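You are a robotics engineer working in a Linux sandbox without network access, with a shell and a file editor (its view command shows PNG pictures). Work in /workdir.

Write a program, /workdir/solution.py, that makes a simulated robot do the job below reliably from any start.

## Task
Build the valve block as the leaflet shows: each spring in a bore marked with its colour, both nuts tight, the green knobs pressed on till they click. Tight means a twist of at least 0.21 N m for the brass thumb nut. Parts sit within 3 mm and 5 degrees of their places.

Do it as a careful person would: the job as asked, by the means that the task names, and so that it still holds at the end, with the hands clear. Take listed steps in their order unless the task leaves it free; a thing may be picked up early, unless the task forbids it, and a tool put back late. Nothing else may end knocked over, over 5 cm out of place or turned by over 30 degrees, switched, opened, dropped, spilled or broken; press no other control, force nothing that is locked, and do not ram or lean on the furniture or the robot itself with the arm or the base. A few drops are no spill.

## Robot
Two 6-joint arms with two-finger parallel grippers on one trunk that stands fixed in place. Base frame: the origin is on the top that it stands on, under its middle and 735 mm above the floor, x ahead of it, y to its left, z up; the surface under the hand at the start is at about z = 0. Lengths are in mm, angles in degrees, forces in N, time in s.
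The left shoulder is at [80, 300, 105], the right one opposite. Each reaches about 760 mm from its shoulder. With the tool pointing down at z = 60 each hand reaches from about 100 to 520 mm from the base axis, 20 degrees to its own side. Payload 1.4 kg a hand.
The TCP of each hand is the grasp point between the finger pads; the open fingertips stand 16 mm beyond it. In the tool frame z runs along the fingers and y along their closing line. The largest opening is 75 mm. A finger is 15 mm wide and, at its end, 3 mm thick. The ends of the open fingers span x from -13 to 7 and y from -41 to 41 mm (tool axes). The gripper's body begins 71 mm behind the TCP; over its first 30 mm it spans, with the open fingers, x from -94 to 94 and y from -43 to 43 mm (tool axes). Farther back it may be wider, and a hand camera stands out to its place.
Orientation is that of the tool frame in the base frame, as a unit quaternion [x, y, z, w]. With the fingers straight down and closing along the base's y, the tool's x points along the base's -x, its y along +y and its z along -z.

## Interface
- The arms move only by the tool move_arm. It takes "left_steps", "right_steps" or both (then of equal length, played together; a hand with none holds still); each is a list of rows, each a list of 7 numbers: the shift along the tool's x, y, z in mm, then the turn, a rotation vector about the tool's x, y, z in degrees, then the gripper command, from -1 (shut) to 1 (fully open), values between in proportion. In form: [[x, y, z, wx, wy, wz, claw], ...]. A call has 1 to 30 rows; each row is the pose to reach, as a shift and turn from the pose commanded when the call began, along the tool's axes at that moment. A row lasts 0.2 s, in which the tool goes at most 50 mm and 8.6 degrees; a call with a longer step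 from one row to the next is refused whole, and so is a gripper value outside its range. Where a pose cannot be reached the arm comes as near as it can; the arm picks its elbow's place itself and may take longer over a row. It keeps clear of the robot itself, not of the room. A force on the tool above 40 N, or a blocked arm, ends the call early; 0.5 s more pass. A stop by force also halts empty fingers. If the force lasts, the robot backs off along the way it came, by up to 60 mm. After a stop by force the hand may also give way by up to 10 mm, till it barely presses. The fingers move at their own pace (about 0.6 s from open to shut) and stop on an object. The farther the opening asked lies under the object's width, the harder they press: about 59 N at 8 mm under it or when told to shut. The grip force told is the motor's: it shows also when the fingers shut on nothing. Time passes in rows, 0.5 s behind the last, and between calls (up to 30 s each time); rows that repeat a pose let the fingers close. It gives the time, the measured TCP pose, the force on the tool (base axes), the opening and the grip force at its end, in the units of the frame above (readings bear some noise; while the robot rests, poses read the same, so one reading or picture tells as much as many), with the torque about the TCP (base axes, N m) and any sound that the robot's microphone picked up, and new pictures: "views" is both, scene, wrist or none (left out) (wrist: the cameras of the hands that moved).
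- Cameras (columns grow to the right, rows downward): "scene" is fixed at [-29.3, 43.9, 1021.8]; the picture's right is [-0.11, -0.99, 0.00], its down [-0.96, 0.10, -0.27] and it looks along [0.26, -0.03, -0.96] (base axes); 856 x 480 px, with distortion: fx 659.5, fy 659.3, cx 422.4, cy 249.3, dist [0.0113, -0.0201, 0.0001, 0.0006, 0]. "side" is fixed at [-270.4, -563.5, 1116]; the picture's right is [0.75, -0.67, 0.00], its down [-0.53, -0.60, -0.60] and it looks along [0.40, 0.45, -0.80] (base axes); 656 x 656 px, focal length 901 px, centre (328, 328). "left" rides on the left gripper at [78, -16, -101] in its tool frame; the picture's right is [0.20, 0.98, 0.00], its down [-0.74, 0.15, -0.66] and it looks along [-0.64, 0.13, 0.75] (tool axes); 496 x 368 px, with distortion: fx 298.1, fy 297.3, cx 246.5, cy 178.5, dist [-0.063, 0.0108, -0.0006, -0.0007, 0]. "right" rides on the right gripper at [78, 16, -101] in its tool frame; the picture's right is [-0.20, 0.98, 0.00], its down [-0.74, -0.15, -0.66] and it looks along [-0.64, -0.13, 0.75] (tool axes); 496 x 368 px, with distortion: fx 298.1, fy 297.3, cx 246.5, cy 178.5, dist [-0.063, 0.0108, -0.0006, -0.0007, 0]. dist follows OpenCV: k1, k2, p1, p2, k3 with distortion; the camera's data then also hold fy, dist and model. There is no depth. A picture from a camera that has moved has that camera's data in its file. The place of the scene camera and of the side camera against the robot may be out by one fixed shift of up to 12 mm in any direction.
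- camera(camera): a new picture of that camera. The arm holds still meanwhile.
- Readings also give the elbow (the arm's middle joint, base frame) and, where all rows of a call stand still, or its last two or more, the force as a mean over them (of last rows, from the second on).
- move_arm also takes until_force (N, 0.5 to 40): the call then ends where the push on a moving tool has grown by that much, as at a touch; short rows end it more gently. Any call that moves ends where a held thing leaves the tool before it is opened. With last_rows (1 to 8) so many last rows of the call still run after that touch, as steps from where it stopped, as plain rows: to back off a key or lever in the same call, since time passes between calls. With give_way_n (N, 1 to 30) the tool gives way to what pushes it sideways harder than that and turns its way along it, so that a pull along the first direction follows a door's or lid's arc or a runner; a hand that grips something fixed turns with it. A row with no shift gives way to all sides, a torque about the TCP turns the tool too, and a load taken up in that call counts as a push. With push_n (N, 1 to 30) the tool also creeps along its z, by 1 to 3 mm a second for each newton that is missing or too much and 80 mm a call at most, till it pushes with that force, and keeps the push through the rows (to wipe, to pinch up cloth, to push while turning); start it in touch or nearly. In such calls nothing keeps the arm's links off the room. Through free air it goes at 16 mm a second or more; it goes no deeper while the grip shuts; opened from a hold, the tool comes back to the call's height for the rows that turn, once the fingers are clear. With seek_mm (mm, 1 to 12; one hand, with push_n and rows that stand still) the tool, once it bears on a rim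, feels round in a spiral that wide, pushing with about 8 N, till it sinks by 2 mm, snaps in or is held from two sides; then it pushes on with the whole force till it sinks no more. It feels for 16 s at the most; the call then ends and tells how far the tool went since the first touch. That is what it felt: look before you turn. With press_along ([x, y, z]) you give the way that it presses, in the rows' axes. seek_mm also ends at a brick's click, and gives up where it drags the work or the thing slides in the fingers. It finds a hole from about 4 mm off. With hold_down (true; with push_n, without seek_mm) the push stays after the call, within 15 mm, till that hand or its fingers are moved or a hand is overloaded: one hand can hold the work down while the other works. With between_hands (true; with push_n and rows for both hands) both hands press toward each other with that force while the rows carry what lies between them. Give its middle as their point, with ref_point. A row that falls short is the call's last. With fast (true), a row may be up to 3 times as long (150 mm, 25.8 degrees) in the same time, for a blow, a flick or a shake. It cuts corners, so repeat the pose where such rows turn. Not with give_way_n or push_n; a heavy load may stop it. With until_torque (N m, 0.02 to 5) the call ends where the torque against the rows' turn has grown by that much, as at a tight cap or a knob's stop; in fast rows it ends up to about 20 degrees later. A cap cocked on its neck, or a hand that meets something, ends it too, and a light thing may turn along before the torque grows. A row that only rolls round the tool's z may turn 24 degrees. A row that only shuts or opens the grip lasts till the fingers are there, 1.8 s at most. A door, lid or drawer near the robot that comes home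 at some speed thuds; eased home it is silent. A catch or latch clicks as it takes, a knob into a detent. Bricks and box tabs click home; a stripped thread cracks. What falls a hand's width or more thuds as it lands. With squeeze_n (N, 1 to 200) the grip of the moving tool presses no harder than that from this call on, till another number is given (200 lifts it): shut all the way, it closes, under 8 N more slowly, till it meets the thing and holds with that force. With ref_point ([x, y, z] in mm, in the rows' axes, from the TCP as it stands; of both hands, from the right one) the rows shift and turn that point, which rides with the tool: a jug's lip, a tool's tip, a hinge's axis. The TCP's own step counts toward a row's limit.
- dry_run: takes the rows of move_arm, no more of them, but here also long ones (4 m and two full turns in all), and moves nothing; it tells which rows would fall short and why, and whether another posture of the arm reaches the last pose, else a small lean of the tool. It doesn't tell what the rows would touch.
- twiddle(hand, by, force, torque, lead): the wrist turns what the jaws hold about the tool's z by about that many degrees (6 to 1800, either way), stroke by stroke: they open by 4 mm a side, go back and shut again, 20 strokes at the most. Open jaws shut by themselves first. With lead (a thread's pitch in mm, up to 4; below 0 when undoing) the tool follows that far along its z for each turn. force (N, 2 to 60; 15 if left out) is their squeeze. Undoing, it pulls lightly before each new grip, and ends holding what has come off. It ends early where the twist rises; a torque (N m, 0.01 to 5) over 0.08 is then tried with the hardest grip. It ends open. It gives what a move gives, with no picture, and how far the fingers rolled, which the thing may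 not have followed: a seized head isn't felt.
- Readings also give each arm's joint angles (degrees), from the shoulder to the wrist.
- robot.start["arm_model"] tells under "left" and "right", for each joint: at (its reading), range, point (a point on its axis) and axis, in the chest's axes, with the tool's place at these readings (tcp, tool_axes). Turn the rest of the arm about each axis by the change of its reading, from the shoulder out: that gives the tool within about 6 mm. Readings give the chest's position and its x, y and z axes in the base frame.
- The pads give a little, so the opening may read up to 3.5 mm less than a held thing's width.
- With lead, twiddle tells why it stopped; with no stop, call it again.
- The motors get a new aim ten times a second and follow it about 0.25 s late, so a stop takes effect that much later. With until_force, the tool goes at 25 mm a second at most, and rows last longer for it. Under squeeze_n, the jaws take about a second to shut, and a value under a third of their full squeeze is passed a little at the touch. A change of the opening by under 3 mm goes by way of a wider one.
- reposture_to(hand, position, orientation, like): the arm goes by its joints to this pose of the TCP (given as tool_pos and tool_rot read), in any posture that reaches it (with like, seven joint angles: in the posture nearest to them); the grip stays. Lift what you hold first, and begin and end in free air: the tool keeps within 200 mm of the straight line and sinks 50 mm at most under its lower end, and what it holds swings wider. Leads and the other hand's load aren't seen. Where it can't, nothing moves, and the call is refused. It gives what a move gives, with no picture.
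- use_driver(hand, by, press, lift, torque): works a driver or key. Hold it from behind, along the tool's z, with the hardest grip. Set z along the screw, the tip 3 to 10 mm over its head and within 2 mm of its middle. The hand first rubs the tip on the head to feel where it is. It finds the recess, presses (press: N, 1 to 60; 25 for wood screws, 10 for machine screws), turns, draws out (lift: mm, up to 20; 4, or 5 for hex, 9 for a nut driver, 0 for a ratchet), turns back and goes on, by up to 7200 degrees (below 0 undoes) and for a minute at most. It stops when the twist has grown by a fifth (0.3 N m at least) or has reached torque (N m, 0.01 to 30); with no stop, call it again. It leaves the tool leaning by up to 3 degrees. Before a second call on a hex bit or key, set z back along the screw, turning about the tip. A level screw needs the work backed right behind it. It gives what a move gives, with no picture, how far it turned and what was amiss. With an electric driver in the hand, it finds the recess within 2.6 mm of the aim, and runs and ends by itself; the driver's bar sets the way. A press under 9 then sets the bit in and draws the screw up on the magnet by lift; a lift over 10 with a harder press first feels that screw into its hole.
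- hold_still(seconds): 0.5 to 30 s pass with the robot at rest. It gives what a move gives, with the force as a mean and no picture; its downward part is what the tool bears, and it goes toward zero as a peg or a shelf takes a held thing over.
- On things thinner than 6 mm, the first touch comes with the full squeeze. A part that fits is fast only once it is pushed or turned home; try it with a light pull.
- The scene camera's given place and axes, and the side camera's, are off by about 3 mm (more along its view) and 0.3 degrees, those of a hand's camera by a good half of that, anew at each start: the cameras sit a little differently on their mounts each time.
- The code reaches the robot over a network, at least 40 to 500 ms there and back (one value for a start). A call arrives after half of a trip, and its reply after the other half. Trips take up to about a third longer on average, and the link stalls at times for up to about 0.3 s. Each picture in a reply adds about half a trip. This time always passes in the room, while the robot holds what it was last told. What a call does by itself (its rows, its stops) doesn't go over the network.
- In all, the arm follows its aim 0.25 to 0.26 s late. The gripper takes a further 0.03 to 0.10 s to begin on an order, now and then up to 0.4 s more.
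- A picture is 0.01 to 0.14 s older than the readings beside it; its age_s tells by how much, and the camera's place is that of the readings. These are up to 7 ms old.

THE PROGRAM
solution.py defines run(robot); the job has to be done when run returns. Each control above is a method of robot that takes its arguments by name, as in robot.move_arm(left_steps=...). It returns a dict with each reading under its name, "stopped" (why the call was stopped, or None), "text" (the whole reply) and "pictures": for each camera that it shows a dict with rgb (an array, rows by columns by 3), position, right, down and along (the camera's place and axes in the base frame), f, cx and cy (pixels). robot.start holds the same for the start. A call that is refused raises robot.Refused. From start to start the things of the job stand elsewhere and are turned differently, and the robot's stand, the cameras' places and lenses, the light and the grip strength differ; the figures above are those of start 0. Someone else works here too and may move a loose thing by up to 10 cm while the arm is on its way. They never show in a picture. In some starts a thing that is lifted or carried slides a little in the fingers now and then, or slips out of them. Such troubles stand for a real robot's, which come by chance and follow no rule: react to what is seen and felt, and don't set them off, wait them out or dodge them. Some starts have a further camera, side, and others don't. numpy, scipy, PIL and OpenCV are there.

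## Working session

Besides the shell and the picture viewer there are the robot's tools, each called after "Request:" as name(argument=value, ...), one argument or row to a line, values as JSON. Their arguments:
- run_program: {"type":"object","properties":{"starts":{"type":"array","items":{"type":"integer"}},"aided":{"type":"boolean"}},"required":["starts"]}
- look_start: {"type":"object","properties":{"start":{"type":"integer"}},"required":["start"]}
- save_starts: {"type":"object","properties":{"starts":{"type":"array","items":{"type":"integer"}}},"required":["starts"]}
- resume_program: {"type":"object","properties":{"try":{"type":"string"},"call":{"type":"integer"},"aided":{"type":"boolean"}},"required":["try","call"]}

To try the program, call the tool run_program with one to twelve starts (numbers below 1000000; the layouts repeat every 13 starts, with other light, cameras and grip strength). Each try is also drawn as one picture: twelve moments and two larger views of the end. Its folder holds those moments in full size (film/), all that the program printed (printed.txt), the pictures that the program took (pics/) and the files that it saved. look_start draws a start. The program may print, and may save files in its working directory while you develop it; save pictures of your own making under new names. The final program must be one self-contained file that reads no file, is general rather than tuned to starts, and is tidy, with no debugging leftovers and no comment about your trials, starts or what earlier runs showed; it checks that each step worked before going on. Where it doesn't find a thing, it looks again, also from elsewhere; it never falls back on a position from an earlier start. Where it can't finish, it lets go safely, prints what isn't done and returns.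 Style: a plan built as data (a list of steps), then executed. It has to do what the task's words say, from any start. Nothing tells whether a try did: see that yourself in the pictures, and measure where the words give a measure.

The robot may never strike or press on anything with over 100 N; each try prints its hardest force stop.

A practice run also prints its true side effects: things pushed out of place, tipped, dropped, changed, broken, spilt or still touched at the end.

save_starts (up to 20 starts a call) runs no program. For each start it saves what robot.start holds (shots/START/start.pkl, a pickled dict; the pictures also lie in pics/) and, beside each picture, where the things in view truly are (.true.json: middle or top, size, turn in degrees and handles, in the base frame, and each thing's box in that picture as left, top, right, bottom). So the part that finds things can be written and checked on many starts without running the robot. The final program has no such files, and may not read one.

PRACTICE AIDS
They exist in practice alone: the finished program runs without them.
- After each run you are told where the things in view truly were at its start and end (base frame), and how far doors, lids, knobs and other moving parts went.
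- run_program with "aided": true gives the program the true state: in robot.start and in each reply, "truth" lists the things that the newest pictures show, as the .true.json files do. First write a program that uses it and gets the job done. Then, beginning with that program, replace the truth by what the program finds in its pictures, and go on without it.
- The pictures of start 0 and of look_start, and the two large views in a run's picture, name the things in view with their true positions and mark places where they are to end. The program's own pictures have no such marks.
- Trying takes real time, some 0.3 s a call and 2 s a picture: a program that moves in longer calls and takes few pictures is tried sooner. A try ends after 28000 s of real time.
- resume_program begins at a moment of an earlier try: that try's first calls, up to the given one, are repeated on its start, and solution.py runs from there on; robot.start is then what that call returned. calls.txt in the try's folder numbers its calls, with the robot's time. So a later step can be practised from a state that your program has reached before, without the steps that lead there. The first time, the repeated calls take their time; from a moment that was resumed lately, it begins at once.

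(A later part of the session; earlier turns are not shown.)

View /workdir/v/a.png

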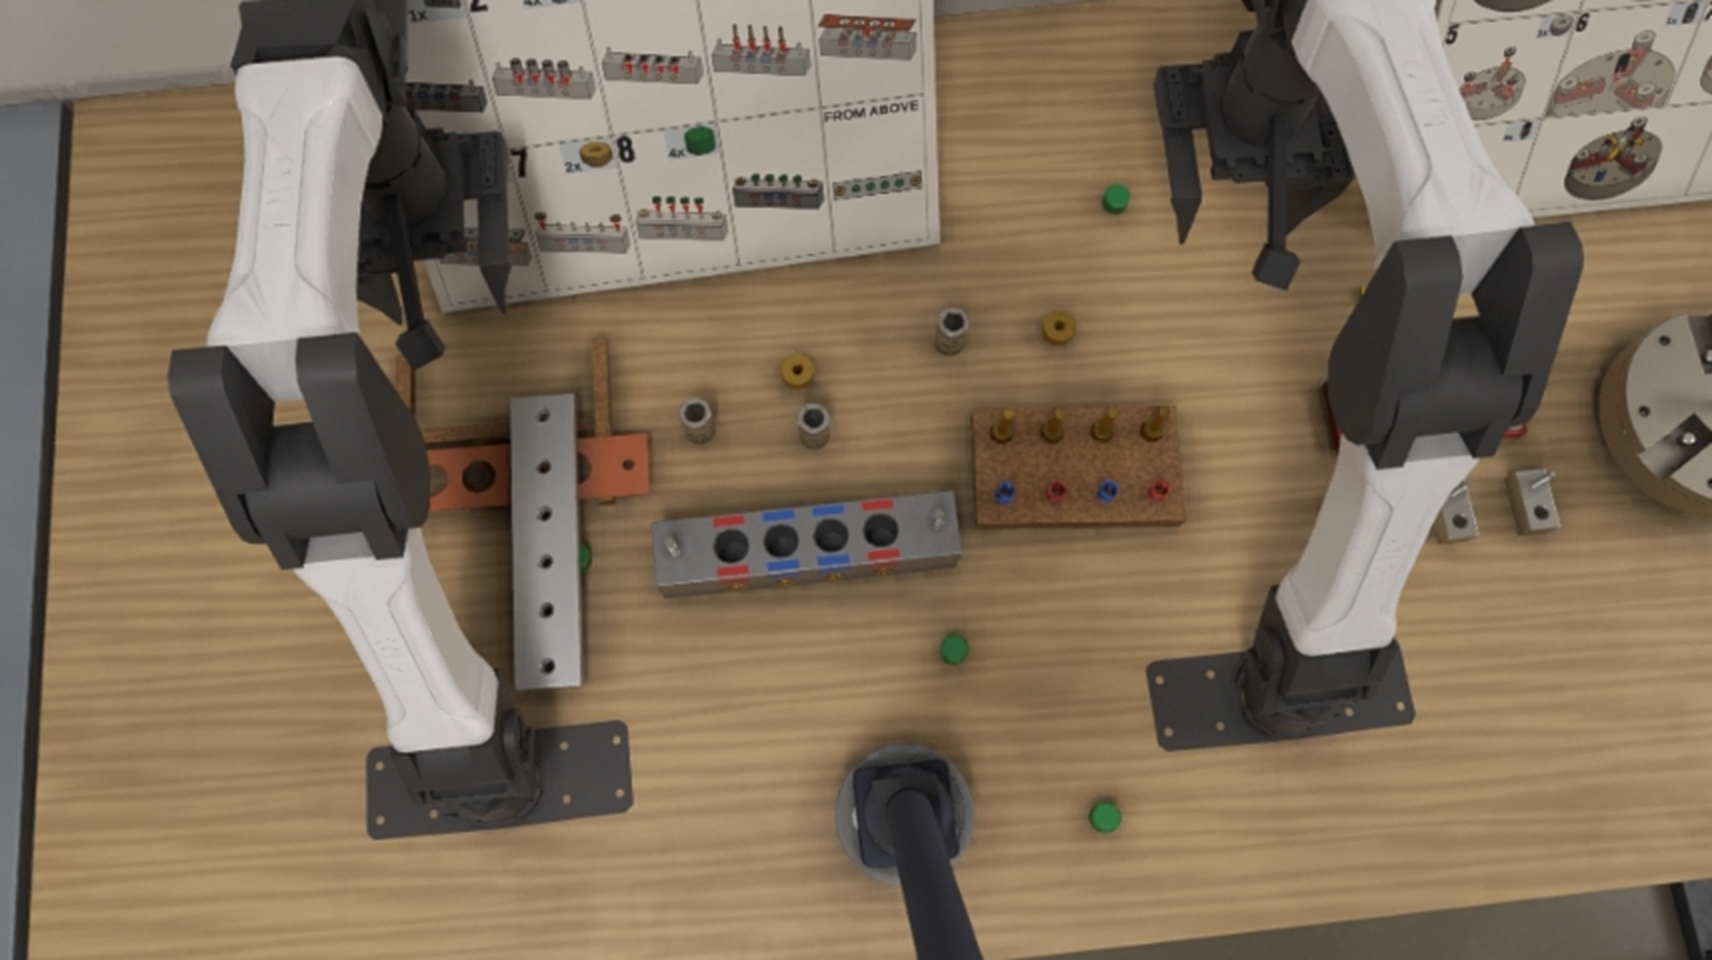

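View /workdir/v/b.png

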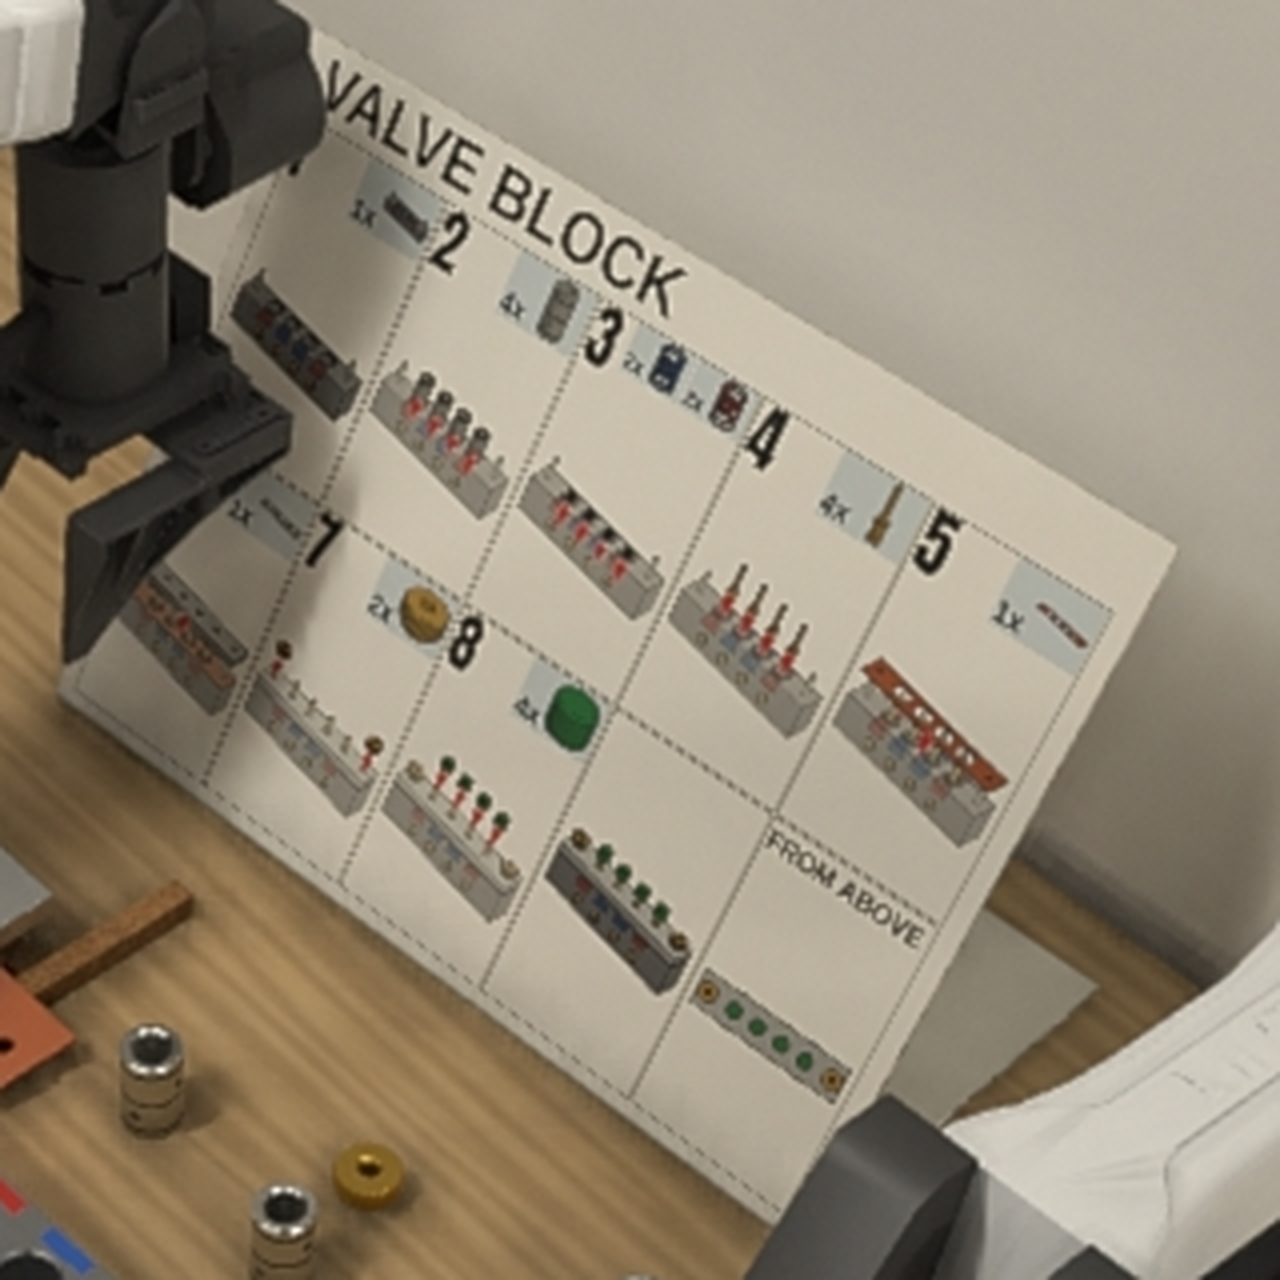

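View /workdir/v/c.png

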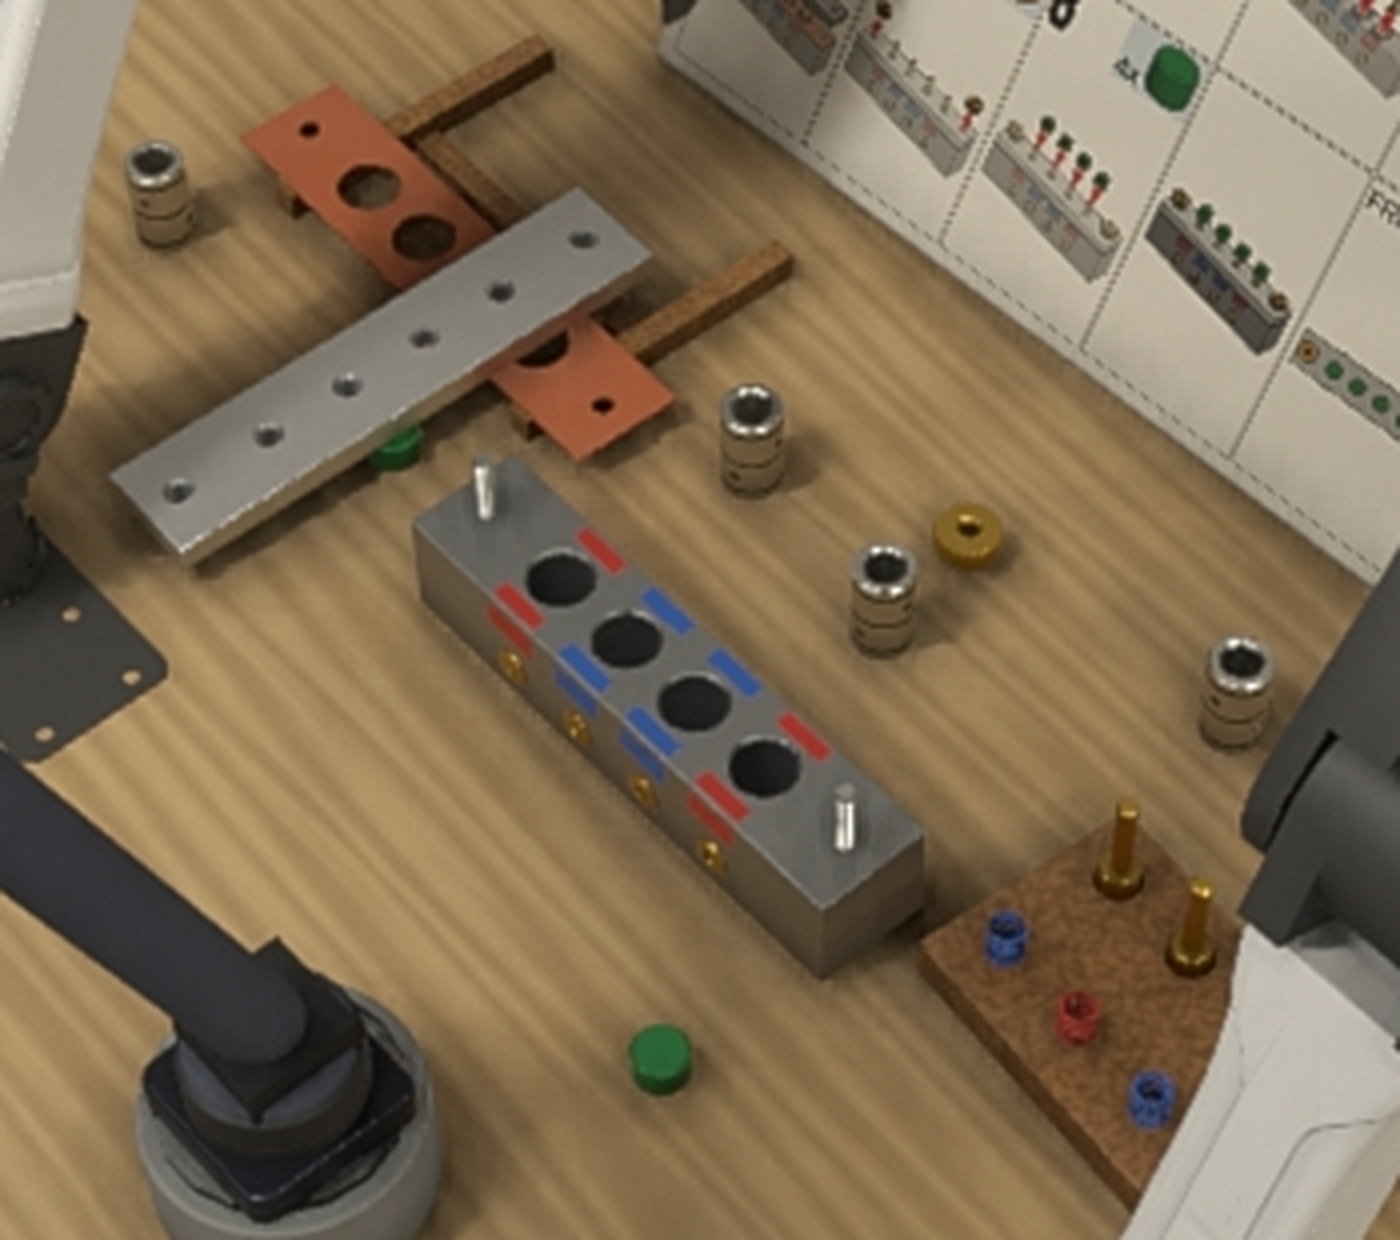

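```bash
cd /workdir; python3 -c "
from PIL import Image, ImageDraw
for g,ids in enumerate([[1,2,3,4],[5,6,7,8],[9,10,11,12]]):
    W=Image.new('RGB',(1712,960))
    for k,i in enumerate(ids):
        im=Image.open(f'shots/{i}/pics/000_scene.png').convert('RGB'); ImageDraw.Draw(im).text((5,5),str(i),fill='red')
        W.paste(im,(k%2*856,k//2*480))
    W.save(f'v/m{g}.png')
"; python3 -c "
import json
for i in range(13):
    t=json.load(open(f'shots/{i}/pics/000_scene.true.json'))
    print('---',i, json.load(open(f'shots/{i}/pics/000_scene.json'))['position'])
    d={}
    for x in t['things']: d.setdefault(x['name'],[]).append((*[int(v) for v in x['centre']],int(x['yaw']),x['tilt']))
    for k in sorted(d): print('  ',k,d[k])
"
```

```text
--- 0 [-29.3, 43.9, 1021.8]
   fibre gasket [(297, 285, 15, -92, 0)]
   spool knob [(224, 231, 8, -61, 1), (-17, -150, 8, -164, 0)]
   valve cover [(238, 251, 21, 178, 2)]
   valve liner [(322, 127, 22, -74, 0), (376, -85, 22, 2, 0), (226, 389, 22, -151, 0), (307, 34, 22, -86, 0)]
   valve spool [(286, -114, 37, -95, 0), (282, -153, 37, -95, 0), (278, -193, 37, -95, 0), (275, -233, 37, -95, 0)]
   valve spring [(230, -148, 29, -95, 0), (234, -109, 29, -95, 0), (227, -188, 29, -95, 0), (223, -228, 29, -95, 0)]
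--- 1 [379.3, -931.5, 446.8]
   fibre gasket [(349, 151, 21, -86, 4)]
   spool knob [(73, -172, 8, 173, 0), (475, -447, 8, -56, 0)]
   valve cover [(311, 325, 15, -96, 4)]
   valve liner [(281, 170, 22, -31, 0), (329, -170, 22, -123, 0), (58, 131, 22, 140, 0), (221, 251, 22, -178, 0)]
   valve spool [(320, -266, 37, -71, 0), (333, -304, 37, -71, 0), (346, -342, 37, -71, 0), (359, -380, 37, -71, 0)]
   valve spring [(284, -321, 29, -71, 0), (271, -283, 29, -71, 0), (296, -359, 29, -71, 0), (309, -396, 29, -71, 0)]
--- 2 [-268.3, 529.3, 763.4]
   fibre gasket [(315, 262, 15, -85, 0)]
   spool knob [(329, -44, 8, -169, 0), (496, -324, 8, 12, 0)]
   valve cover [(418, -101, 6, -77, 0)]
   valve liner [(194, 35, 22, 84, 0), (209, 164, 22, 97, 0), (322, 37, 22, -25, 0), (420, 58, 22, 78, 0)]
   valve spool [(301, -165, 37, -91, 0), (300, -205, 37, -91, 0), (300, -245, 37, -91, 0), (299, -285, 37, -91, 0)]
   valve spring [(248, -204, 29, -91, 0), (249, -164, 29, -91, 0), (248, -244, 29, -91, 0), (247, -284, 29, -91, 0)]
--- 3 [-112.2, 464.6, 825.6]
   fibre gasket [(334, 103, 15, -88, 0)]
   spool knob [(347, -436, 8, -144, 0), (438, -17, 8, 119, 0)]
   valve cover [(322, 186, 22, -151, 0)]
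   valve liner [(241, 325, 22, 129, 0), (360, -166, 22, 48, 0), (151, 167, 22, 164, 0), (481, -142, 22, 90, 0)]
   valve spool [(395, -240, 37, -92, 0), (394, -280, 37, -92, 0), (393, -320, 37, -92, 0), (391, -360, 37, -92, 0)]
   valve spring [(342, -278, 29, -92, 0), (343, -239, 29, -92, 0), (341, -318, 29, -92, 0), (339, -358, 29, -92, 0)]
--- 4 [293.0, -75.4, 1044.5]
   fibre gasket [(364, 189, 30, -91, 10)]
   spool knob [(133, 47, 8, -152, 0), (370, -109, 8, -90, 0)]
   valve cover [(446, 293, 17, 10, 10)]
   valve liner [(431, 64, 22, -148, 0), (331, -36, 22, 67, 0), (145, 259, 22, -118, 0), (360, 396, 22, 55, 0)]
   valve spool [(324, -170, 37, -94, 0), (321, -210, 37, -94, 0), (319, -250, 37, -94, 0), (316, -290, 37, -94, 0)]
   valve spring [(269, -207, 29, -94, 0), (272, -167, 29, -94, 0), (267, -247, 29, -94, 0), (265, -287, 29, -94, 0)]
--- 5 [-199.1, 435.7, 792.9]
   fibre gasket [(343, 43, 15, -84, 0)]
   spool knob [(406, -473, 8, 165, 0), (204, -224, 8, 15, 0)]
   valve cover [(112, 39, 6, 88, 0)]
   valve liner [(173, -152, 22, 137, 0), (404, -118, 22, -130, 0), (188, -38, 22, -126, 0), (247, 139, 22, 95, 0)]
   valve spool [(313, -387, 37, -105, 0), (303, -426, 37, -105, 0), (292, -464, 37, -105, 0), (282, -503, 37, -105, 0)]
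   valve spring [(252, -412, 29, -105, 0), (263, -373, 29, -105, 0), (242, -451, 29, -105, 0), (232, -489, 29, -105, 0)]
--- 6 [-130.1, 551.8, 932.5]
   fibre gasket [(346, 123, 21, -94, 4)]
   spool knob [(388, -163, 8, -116, 0), (432, -440, 8, 112, 0)]
   valve cover [(320, 314, 14, -74, 4)]
   valve liner [(63, -86, 22, 83, 0), (97, 139, 22, 167, 0), (232, 94, 22, 16, 0), (144, 23, 22, -39, 0)]
   valve spool [(299, -256, 37, -84, 0), (303, -295, 37, -84, 0), (308, -335, 37, -84, 0), (312, -375, 37, -84, 0)]
   valve spring [(252, -301, 29, -84, 0), (247, -261, 29, -84, 0), (256, -341, 29, -84, 0), (260, -380, 29, -84, 0)]
--- 7 [-45.1, 132.0, 1038.4]
   fibre gasket [(346, 199, 15, -98, 0)]
   spool knob [(441, -146, 8, -100, 1), (129, -178, 8, -24, 0)]
   valve cover [(428, -30, 14, 95, 4)]
   valve liner [(123, 69, 22, 95, 0), (319, -119, 22, -150, 0), (260, 163, 22, -165, 0), (209, 287, 22, 26, 0)]
   valve spool [(344, -267, 37, -85, 0), (348, -307, 37, -85, 0), (351, -347, 37, -85, 0), (354, -387, 37, -85, 0)]
   valve spring [(296, -311, 29, -85, 0), (293, -272, 29, -85, 0), (299, -351, 29, -85, 0), (302, -391, 29, -85, 0)]
--- 8 [-357.9, -956.1, 819.7]
   fibre gasket [(334, 188, 15, -93, 0)]
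   spool knob [(416, -77, 11, 27, 21), (376, -400, 8, -99, 0)]
   valve cover [(450, 25, 15, -94, 22)]
   valve liner [(223, 276, 22, 97, 0), (272, 231, 22, 0, 0), (180, 328, 22, -61, 0), (495, 317, 22, 149, 0)]
   valve spool [(385, -172, 37, -94, 0), (382, -212, 37, -94, 0), (379, -252, 37, -94, 0), (376, -292, 37, -94, 0)]
   valve spring [(331, -208, 29, -94, 0), (334, -168, 29, -94, 0), (328, -248, 29, -94, 0), (325, -288, 29, -94, 0)]
--- 9 [338.4, -1083.4, 637.5]
   fibre gasket [(337, 210, 15, -88, 0)]
   spool knob [(128, -250, 8, 59, 0), (384, -55, 8, -76, 0)]
   valve cover [(445, 286, 20, -6, 11)]
   valve liner [(329, -1, 22, 5, 0), (289, 455, 22, 94, 0), (135, -19, 22, 22, 0), (177, 125, 22, -51, 0)]
   valve spool [(289, -214, 37, -69, 0), (303, -251, 37, -69, 0), (317, -289, 37, -69, 0), (331, -326, 37, -69, 0)]
   valve spring [(254, -270, 29, -69, 0), (240, -232, 29, -69, 0), (268, -307, 29, -69, 0), (282, -345, 29, -69, 0)]
--- 10 [-141.8, -552.1, 687.9]
   fibre gasket [(345, 535, 15, -82, 0)]
   spool knob [(319, 379, 8, -50, 0), (293, 156, 8, -87, 0)]
   valve cover [(151, 528, 6, -72, 0)]
   valve liner [(351, 266, 22, 108, 0), (160, 299, 22, 24, 0), (250, 669, 22, -144, 0), (525, 592, 22, 43, 0)]
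   valve spool [(227, 84, 37, -70, 0), (241, 46, 37, -70, 0), (255, 9, 37, -70, 0), (268, -29, 37, -70, 0)]
   valve spring [(192, 28, 29, -70, 0), (179, 66, 29, -70, 0), (206, -9, 29, -70, 0), (219, -47, 29, -70, 0)]
--- 11 [-164.8, -394.9, 924.8]
   fibre gasket [(351, 327, 15, -94, 0)]
   spool knob [(365, -240, 8, 21, 0), (400, -104, 8, 51, 0)]
   valve cover [(265, 351, 6, 88, 0)]
   valve liner [(113, 455, 22, 57, 0), (337, 150, 22, 81, 0), (399, 141, 22, 137, 0), (345, 84, 22, 134, 0)]
   valve spool [(286, -85, 37, -90, 0), (286, -125, 37, -90, 0), (286, -165, 37, -90, 0), (286, -205, 37, -90, 0)]
   valve spring [(234, -125, 29, -90, 0), (234, -85, 29, -90, 0), (234, -165, 29, -90, 0), (234, -205, 29, -90, 0)]
--- 12 [-136.9, 994.3, 747.8]
   fibre gasket [(341, 595, 15, -91, 0)]
   spool knob [(182, 298, 8, 120, 0), (103, 136, 8, 151, 0)]
   valve cover [(413, 340, 6, 98, 0)]
   valve liner [(83, 566, 22, 108, 0), (242, 611, 22, -157, 0), (142, 446, 22, 64, 0), (333, 423, 22, -126, 0)]
   valve spool [(319, 181, 37, -92, 0), (318, 141, 37, -92, 0), (316, 101, 37, -92, 0), (315, 61, 37, -92, 0)]
   valve spring [(266, 143, 29, -92, 0), (267, 183, 29, -92, 0), (264, 103, 29, -92, 0), (263, 63, 29, -92, 0)]
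```

View /workdir/v/m0.png

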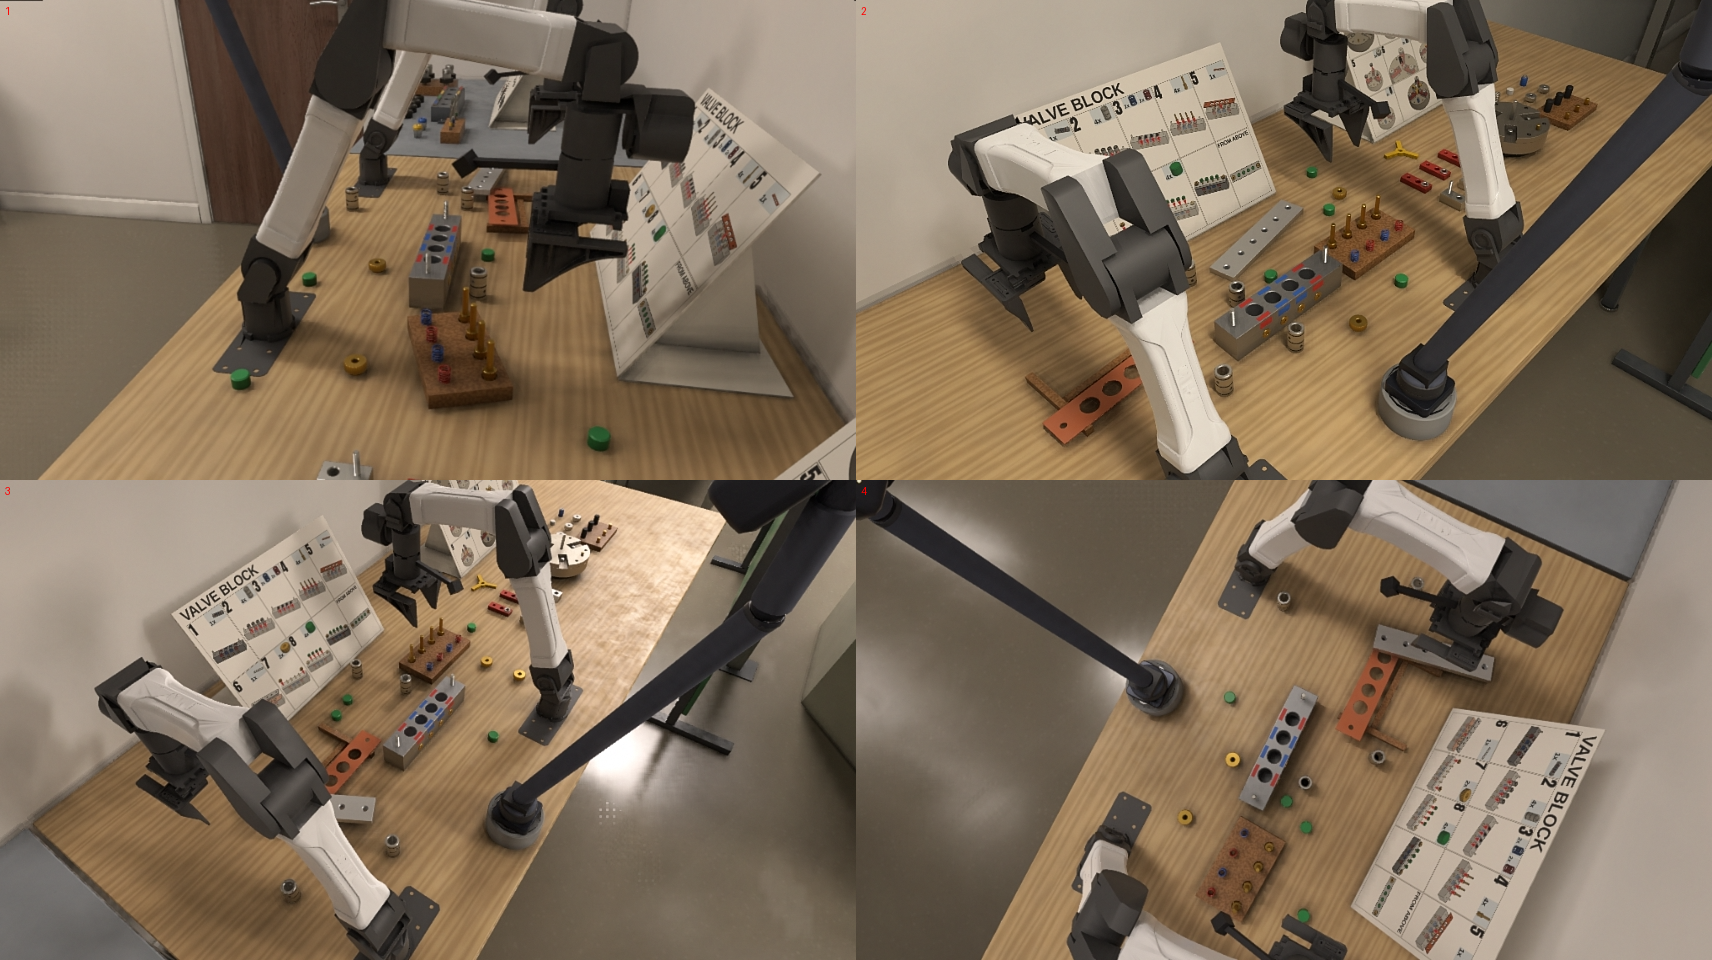

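View /workdir/v/m1.png

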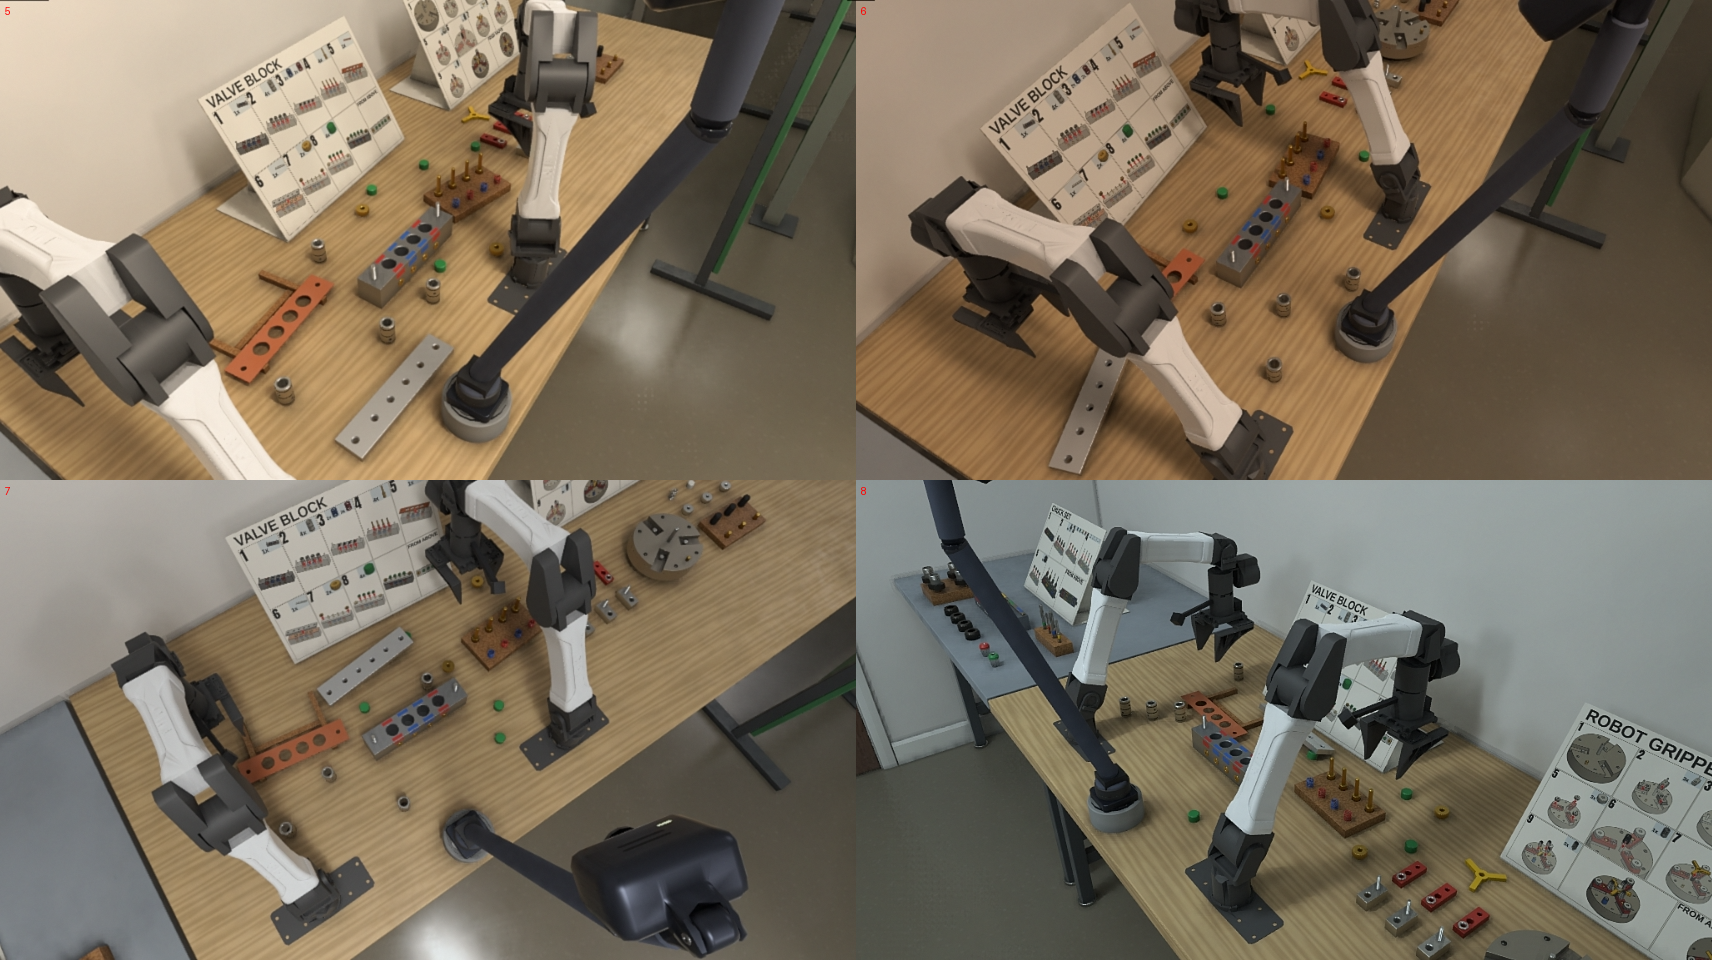

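View /workdir/v/m2.png

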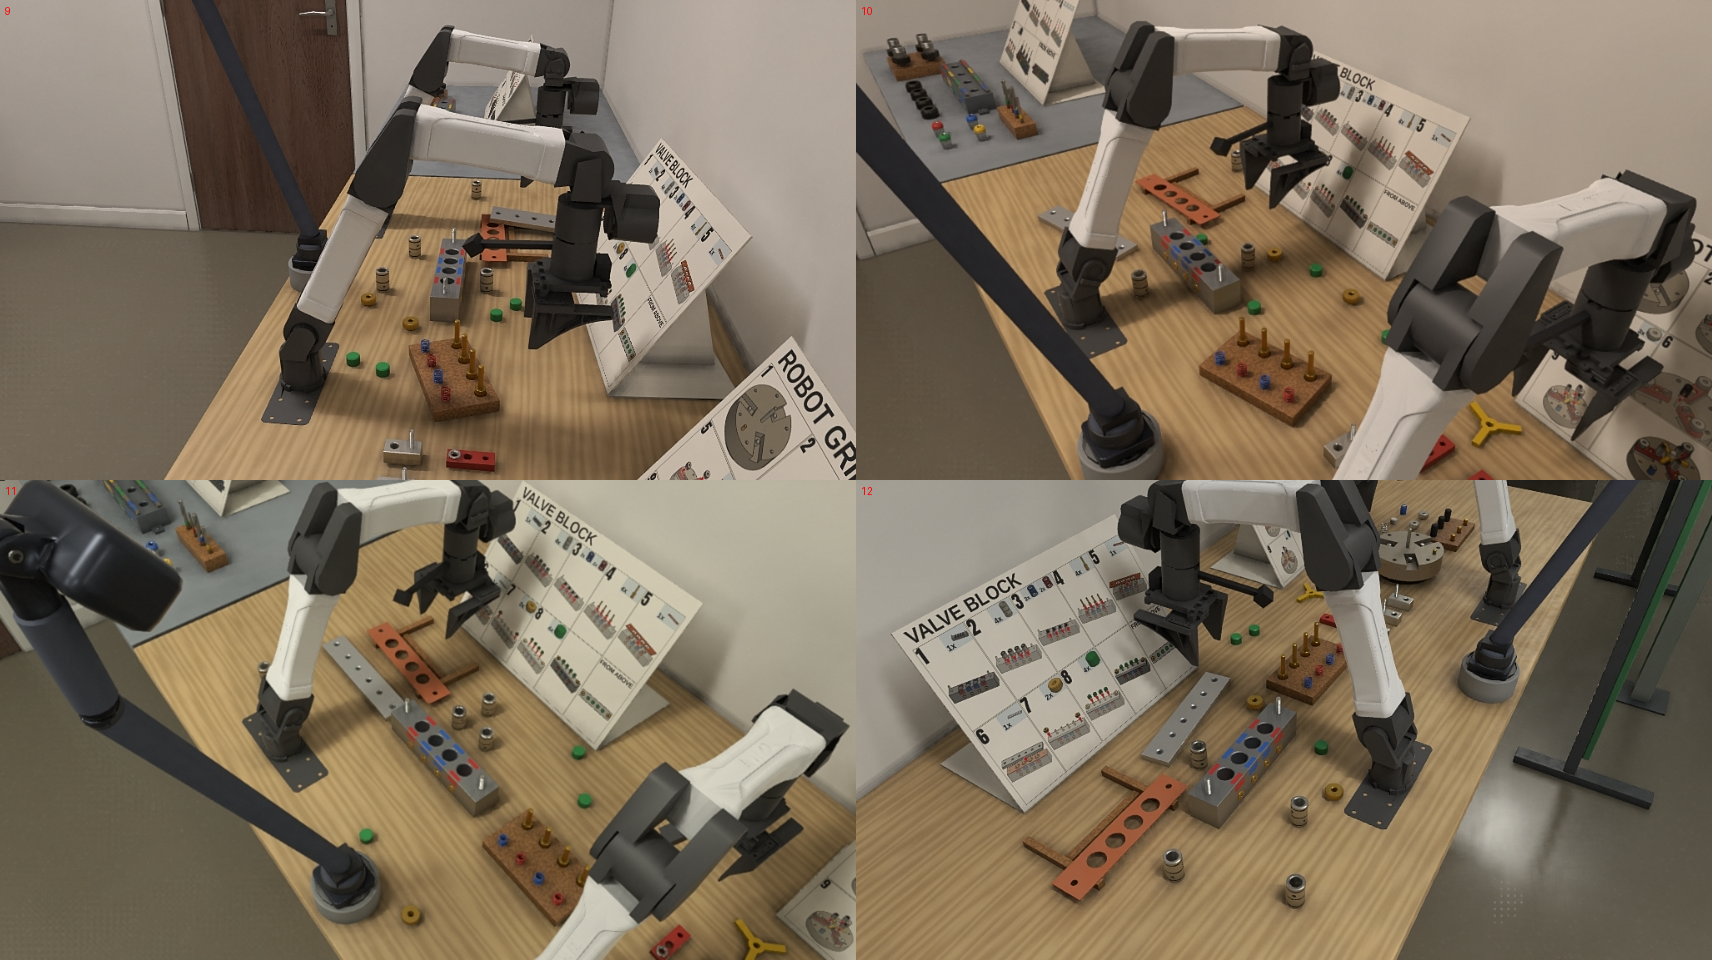

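```bash
cd /workdir
cat > kin.py <<'E'
import numpy as np
from scipy.spatial.transform import Rotation as Rot
def rv(v): return Rot.from_rotvec(v).as_matrix()
def T(R,p):
    M=np.eye(4); M[:3,:3]=R; M[:3,3]=p; return M
def pose(r,h): return T(Rot.from_quat(r[h+'_tool_rot']).as_matrix(), r[h+'_tool_pos'])
DOWN=np.diag([-1.,1,-1])
def down(p,yaw=0,pitch=0):
    return T(rv([0,0,np.radians(yaw)])@rv([0,-np.radians(pitch),0])@DOWN,p)
E
cat > solution.py <<'E'
import numpy as np, pickle, time
from scipy.spatial.transform import Rotation as Rot
def rv(v): return Rot.from_rotvec(v).as_matrix()
def T(R,p):
    M=np.eye(4); M[:3,:3]=R; M[:3,3]=p; return M
def pose(r,h): return T(Rot.from_quat(r[h+'_tool_rot']).as_matrix(), r[h+'_tool_pos'])
DOWN=np.diag([-1.,1,-1])
def down(p,yaw=0,pitch=0):
    return T(rv([0,0,np.radians(yaw)])@rv([0,-np.radians(pitch),0])@DOWN,p)
LOG=[]
def run(robot):
    cmd={h:pose(robot.start,h) for h in ('left','right')}
    def go(h,G,claw=1,views='wrist',hold=1):
        D=np.linalg.inv(cmd[h])@G
        w=Rot.from_matrix(D[:3,:3]).as_rotvec(degrees=True); d=D[:3,3]
        n=int(max(np.linalg.norm(d)/30,np.linalg.norm(w)/7))+1
        rows=[[*(d*k/n),*(w*k/n),claw] for k in range(1,n+1)]
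        rows+=[rows[-1]]*hold
        t=time.time()
        r=robot.move_arm(**{h+'_steps':[[float(x) for x in q] for q in rows]},views=views)
        cmd[h]=G
        LOG.append((h,G,r))
        E=np.linalg.inv(G)@pose(r,h)
        print(h,G[:3,3].round(1),'err',(pose(r,h)[:3,3]-G[:3,3]).round(1),Rot.from_matrix(E[:3,:3]).as_rotvec(degrees=True).round(1),r['stopped'],round(time.time()-t,2))
        return r
    r=go('left',down([330,250,170],-10))
    print(r['text']); print(r.keys()); print(r.get('truth'))
    go('left',down([300,120,160],-30))
    go('left',down([300,50,130],-30))
    go('left',down([270,20,110],-40))
    go('left',down([260,0,100],0))
    go('left',down([260,0,100],-80))
    go('left',down([240,60,100],-80))
    go('left',down([240,100,130],-60,-25))
    go('left',down([330,250,100],0))
    go('left',down([330,250,100],0,-25))
    go('left',down([300,330,150],20))
    go('right',down([320,-250,150],10))
    go('right',down([300,-220,110],10))
    go('right',down([260,-200,80],0))
    go('right',down([260,-200,120],70))
    go('right',down([260,-60,120],50))
    go('right',down([250,-20,100],0))
    go('right',down([170,-70,60],50))
    go('right',down([170,-70,60],50),claw=-0.3)
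    go('right',down([170,-70,60],50),claw=-1,hold=4)
    go('right',down([250,-250,150],0),views='both')
    pickle.dump(LOG,open('log.pkl','wb'))
E
```

```text
(no output)
```

Request:
run_program(
  starts=[2],
  aided=true,
)

```text
start 2: the program ran to its end; ended at 47 s after 21 calls; force stops 0; side effects: none; picture: runs/002_start2/film.png
truly, at the start (base frame, mm): valve liner middle [194.0, 35.0, 22.0], turned 84.0 degrees; valve spring middle [248.0, -204.0, 29.0], turned -91.0 degrees; valve spool middle [301.0, -165.0, 37.0], turned -91.0 degrees; valve liner middle [209.0, 164.0, 22.0], turned 97.0 degrees; valve spring middle [249.0, -164.0, 29.0], turned -91.0 degrees; valve spool middle [300.0, -205.0, 37.0], turned -91.0 degrees; valve liner middle [322.0, 37.0, 22.0], turned -25.0 degrees; valve spring middle [248.0, -244.0, 29.0], turned -91.0 degrees; valve spool middle [300.0, -245.0, 37.0], turned -91.0 degrees; valve liner middle [420.0, 58.0, 22.0], turned 78.0 degrees; valve spring middle [247.0, -284.0, 29.0], turned -91.0 degrees; valve spool middle [299.0, -285.0, 37.0], turned -91.0 degrees; fibre gasket middle [315.0, 262.0, 15.0], turned -85.0 degrees; valve cover middle [418.0, -101.0, 6.0], turned -77.0 degrees; spool knob middle [329.0, -44.0, 8.0], turned -169.0 degrees; spool knob middle [496.0, -324.0, 8.0], turned 12.0 degrees
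truly, at the end (base frame, mm): valve liner middle [194.0, 35.0, 22.0], turned 84.0 degrees; valve spring middle [248.0, -204.0, 29.0], turned -91.0 degrees; valve spool middle [301.0, -165.0, 37.0], turned -91.0 degrees; valve liner middle [209.0, 164.0, 22.0], turned 97.0 degrees; valve spring middle [249.0, -164.0, 29.0], turned -91.0 degrees; valve spool middle [300.0, -205.0, 37.0], turned -91.0 degrees; valve liner middle [322.0, 37.0, 22.0], turned -25.0 degrees; valve spring middle [248.0, -244.0, 29.0], turned -91.0 degrees; valve spool middle [300.0, -245.0, 37.0], turned -91.0 degrees; valve liner middle [420.0, 58.0, 22.0], turned 78.0 degrees; valve spring middle [247.0, -284.0, 29.0], turned -91.0 degrees; valve spool middle [299.0, -285.0, 37.0], turned -91.0 degrees; fibre gasket middle [315.0, 262.0, 15.0], turned -85.0 degrees; valve cover middle [418.0, -101.0, 6.0], turned -77.0 degrees; spool knob middle [329.0, -44.0, 8.0], turned -169.0 degrees; spool knob middle [496.0, -324.0, 8.0], turned 12.0 degrees
ol', 'centre': [300.0, -245.0, 37.0], 'size': [15.0, 15.0, 63.0], 'yaw': -91.0, 'tilt': 0, 'foot_top_z': [5.0, 68.0]}, {'name': 'valve liner', 'centre': [420.0, 58.0, 22.0], 'size': [25.0, 25.0, 44.0], 'yaw': 78.0, 'tilt': 0, 'foot_top_z': [0.0, 44.0]}, {'name': 'valve spring', 'centre': [247.0, -284.0, 29.0], 'size': [14.0, 14.0, 18.0], 'yaw': -91.0, 'tilt': 0, 'foot_top_z': [20.0, 38.0]}, {'name': 'valve spool', 'centre': [299.0, -285.0, 37.0], 'size': [15.0, 15.0, 63.0], 'yaw': -91.0, 'tilt': 0, 'foot_top_z': [5.0, 68.0]}, {'name': 'fibre gasket', 'centre': [315.0, 262.0, 15.0], 'size': [232.0, 50.0, 2.0], 'yaw': -85.0, 'tilt': 0, 'foot_top_z': [14.0, 16.0]}, {'name': 'valve cover', 'centre': [418.0, -101.0, 6.0], 'size': [232.0, 50.0, 12.0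], 'yaw': -77.0, 'tilt': 0, 'foot_top_z': [0.0, 12.0]}, {'name': 'spool knob', 'centre': [329.0, -44.0, 8.0], 'size': [22.0, 22.0, 15.0], 'yaw': -169.0, 'tilt': 0, 'foot_top_z': [0.0, 15.0]}, {'name': 'spool knob', 'centre': [496.0, -324.0, 8.0], 'size': [22.0, 22.0, 15.0], 'yaw': 12.0, 'tilt': 0, 'foot_top_z': [0.0, 15.0]}]
left [300. 120. 160.] err [-2.9  3.4  0.3] [0.2 0.7 0.4] None 1.44
left [300.  50. 130.] err [-2.8  3.9  1.2] [0.2 0.7 0.1] None 1.19
left [270.  20. 110.] err [0.7 0.1 3.8] [ 0.2 -0.3 -0.6] None 1.97
left [260.   0. 100.] err [-0.7 -0.8 -2.7] [-0.5  0.6  0.7] None 2.0
left [260.   0. 100.] err [1.2 0.9 1.2] [ 0.1 -0.1 -0.6] None 2.17
left [240.  60. 100.] err [-0.5 -1.9 -1.4] [ 0.1  0.3 -0.1] None 1.5
left [240. 100. 130.] err [ -3.  -17.4 -13.8] [ -1.9 -11.8   9.5] None 1.55
left [330. 250. 100.] err [ 24.9 -41.5 -33.8] [10.7 -3.6  9.5] None 1.86
left [330. 250. 100.] err [ 22.4 -40.6 -32.2] [ 6.  -4.3 12.5] None 1.47
left [300. 330. 150.] err [ 36.5 -30.4 -54. ] [11.1  0.6  9.2] None 1.42
right [ 320. -250.  150.] err [ 4.1 -0.4 -1.3] [-0.1 -0.  -0.1] None 1.54
right [ 300. -220.  110.] err [ 0.5 -1.   0.3] [-0.1  0.7 -0.2] None 1.23
right [ 260. -200.   80.] err [ 1.7 -0.8  0.5] [ 0.   0.6 -0.3] None 1.01
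right [ 260. -200.  120.] err [-0.4 -1.1 -3.7] [-0.5  0.5  0.2] None 1.82
right [260. -60. 120.] err [-0.2 -2.9  0.4] [-0.2 -0.5 -0.1] None 1.68
right [250. -20. 100.] err [0.8 0.1 3.5] [-0.5 -0.2 -0.2] None 1.43
right [170. -70.  60.] err [ 1.1 -0.6 -0.6] [-0.   0.6  0.6] None 1.49
right [170. -70.  60.] err [ 0.8 -0.5 -0.6] [-0.   0.6  0.5] None 1.31
right [170. -70.  60.] err [ 0.8 -0.5 -0.6] [-0.   0.6  0.5] None 1.22
right [ 250. -250.  150.] err [-1.9 -0.1 -1.5] [0.1 0.  0.3] None 2.23
```

```bash
cd /workdir; ls runs/002_start2 runs/002_start2/pics | head -70; head -c 1500 runs/002_start2/printed.txt; echo; cut -c1-200 runs/002_start2/calls.txt | head -12; python3 -c "
import pickle
L=pickle.load(open('runs/002_start2/log.pkl','rb'))
print(L[7][2]['text'])
from PIL import Image, ImageDraw
ims=[r['pictures'][h]['rgb'] for h,G,r in L]
for g in range(2):
    W=Image.new('RGB',(496*4,368*3))
    for k,a in enumerate(ims[g*11:g*11+11]):
        im=Image.fromarray(a); ImageDraw.Draw(im).text((5,5),str(g*11+k),fill='red'); W.paste(im,(k%4*496,k//4*368))
    W.save(f'v/m{g}.png')
"
```

```text
runs/002_start2:
calls.txt
film
film.png
log.pkl
pics
printed.txt
solution.py

runs/002_start2/pics:
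000_left.json
000_left.png
000_right.json
000_right.png
000_scene.json
000_scene.png
000_side.json
000_side.png
001_left.json
001_left.png
002_left.json
002_left.png
003_left.json
003_left.png
005_left.json
005_left.png
006_left.json
006_left.png
007_left.json
007_left.png
009_left.json
009_left.png
010_left.json
010_left.png
011_left.json
011_left.png
013_left.json
013_left.png
014_left.json
014_left.png
015_right.json
015_right.png
017_right.json
017_right.png
018_right.json
018_right.png
019_right.json
019_right.png
021_right.json
021_right.png
022_right.json
022_right.png
023_right.json
023_right.png
025_right.json
025_right.png
026_right.json
026_right.png
027_right.json
027_right.png
027_scene.json
027_scene.png
left [330. 250. 170.] err [ 4.8  0.7 -1.6] [ 0.4 -0.3  0.1] None 1.27
time: 1.7
left_tool_pos: [334.8, 250.7, 168.4]
left_tool_rot: [0.088, 0.996, -0.004, 0.002]
left_ft_force: [1.7, 0.0, 0.5]
left_torque: [-0.04, -0.01, -0.02]
left_width: 75.0
left_grasp_force: 0.1
left_joint angles: [9.9, 11.9, 0.0, 81.5, 86.4, 89.5, -0.2]
left_elbow: [135.1, 285.9, 361.7]
right_tool_pos: [396.6, -295.7, 124.2]
right_tool_rot: [0.001, 1.0, 0.003, -0.009]
right_ft_force: [0.3, 0.9, -0.1]
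right_torque: [0.0, 0.03, 0.04]
right_width: 74.8
right_grasp_force: 0.1
right_joint angles: [0.5, 25.5, 0.0, 73.6, 81.9, 89.7, 0.6]
right_elbow: [190.3, -298.0, 342.2]
left joints allow a turn about the tool's z of: [120.0, -120.0]
chest position: [0.1, -0.0, 105.0]
chest axes: [[1.0, 0.0, 0.0], [0.0, 1.0, 0.0], [0.0, 0.0, 1.0]]
dict_keys(['stopped', 'text', 'time', 'left_tool_pos', 'left_tool_rot', 'left_ft_force', 'left_torque', 'left_width', 'left_grasp_force', 'left_joint angles', 'left_elbow', 'right_tool_pos', 'right_tool_rot', 'right_ft_force', 'right_torque', 'right_width', 'right_grasp_force', 'right_joint angles', 'right_elbow', "left joints allow a turn about the tool's z of", 'chest position', 'chest axes', 'truth', 'pictures'])
[{'name': 'valve liner', 'centre': [194.0, 35.0, 22.0], 'size': [25.0, 25.0, 44.0], 'yaw': 84.0, 'tilt': 0, 'foot_top_z': [0.0, 44.0]}, {'name': 'valve spring', 'centre': [248.0, -204.0, 29.0], 'size': [14.0, 14.0, 18.0], 'yaw': -91.0, 'tilt': 0, 'foot_top_z': [20.0, 38.
1 1.7 s move_arm
2 3.9 s move_arm
3 5.7 s move_arm
4 7.2 s move_arm
5 9.6 s move_arm
6 13.2 s move_arm
7 14.9 s move_arm
8 16.5 s move_arm
9 19.7 s move_arm
10 21.7 s move_arm
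11 23.8 s move_arm
12 25.8 s move_arm
time: 16.5
left_tool_pos: [237.0, 82.6, 116.2]
left_tool_rot: [0.568, 0.815, 0.056, -0.1]
left_ft_force: [-2.9, 2.1, -0.9]
left_torque: [-0.02, 0.01, 0.02]
left_width: 75.0
left_grasp_force: 0.1
left_joint angles: [54.5, 23.0, 0.0, 82.7, 87.4, 92.2, -15.0]
left_elbow: [132.2, 197.4, 348.3]
left hand out of reach, approached as far as the arm can: row 3 (row 3: joint 4 at its end (1 is at the shoulder); short by 3.0 mm and 2.0 degrees)
right_tool_pos: [396.6, -295.7, 124.2]
right_tool_rot: [0.001, 1.0, 0.003, -0.009]
right_ft_force: [-0.2, -0.3, 0.9]
right_torque: [0.01, -0.03, -0.02]
right_width: 74.8
right_grasp_force: 0.1
right_joint angles: [0.5, 25.5, 0.0, 73.6, 81.9, 89.7, 0.6]
right_elbow: [190.3, -298.0, 342.2]
left joints allow a turn about the tool's z of: [100.0, -140.0]
chest position: [0.1, -0.0, 105.0]
chest axes: [[1.0, 0.0, 0.0], [0.0, 1.0, 0.0], [0.0, 0.0, 1.0]]
```

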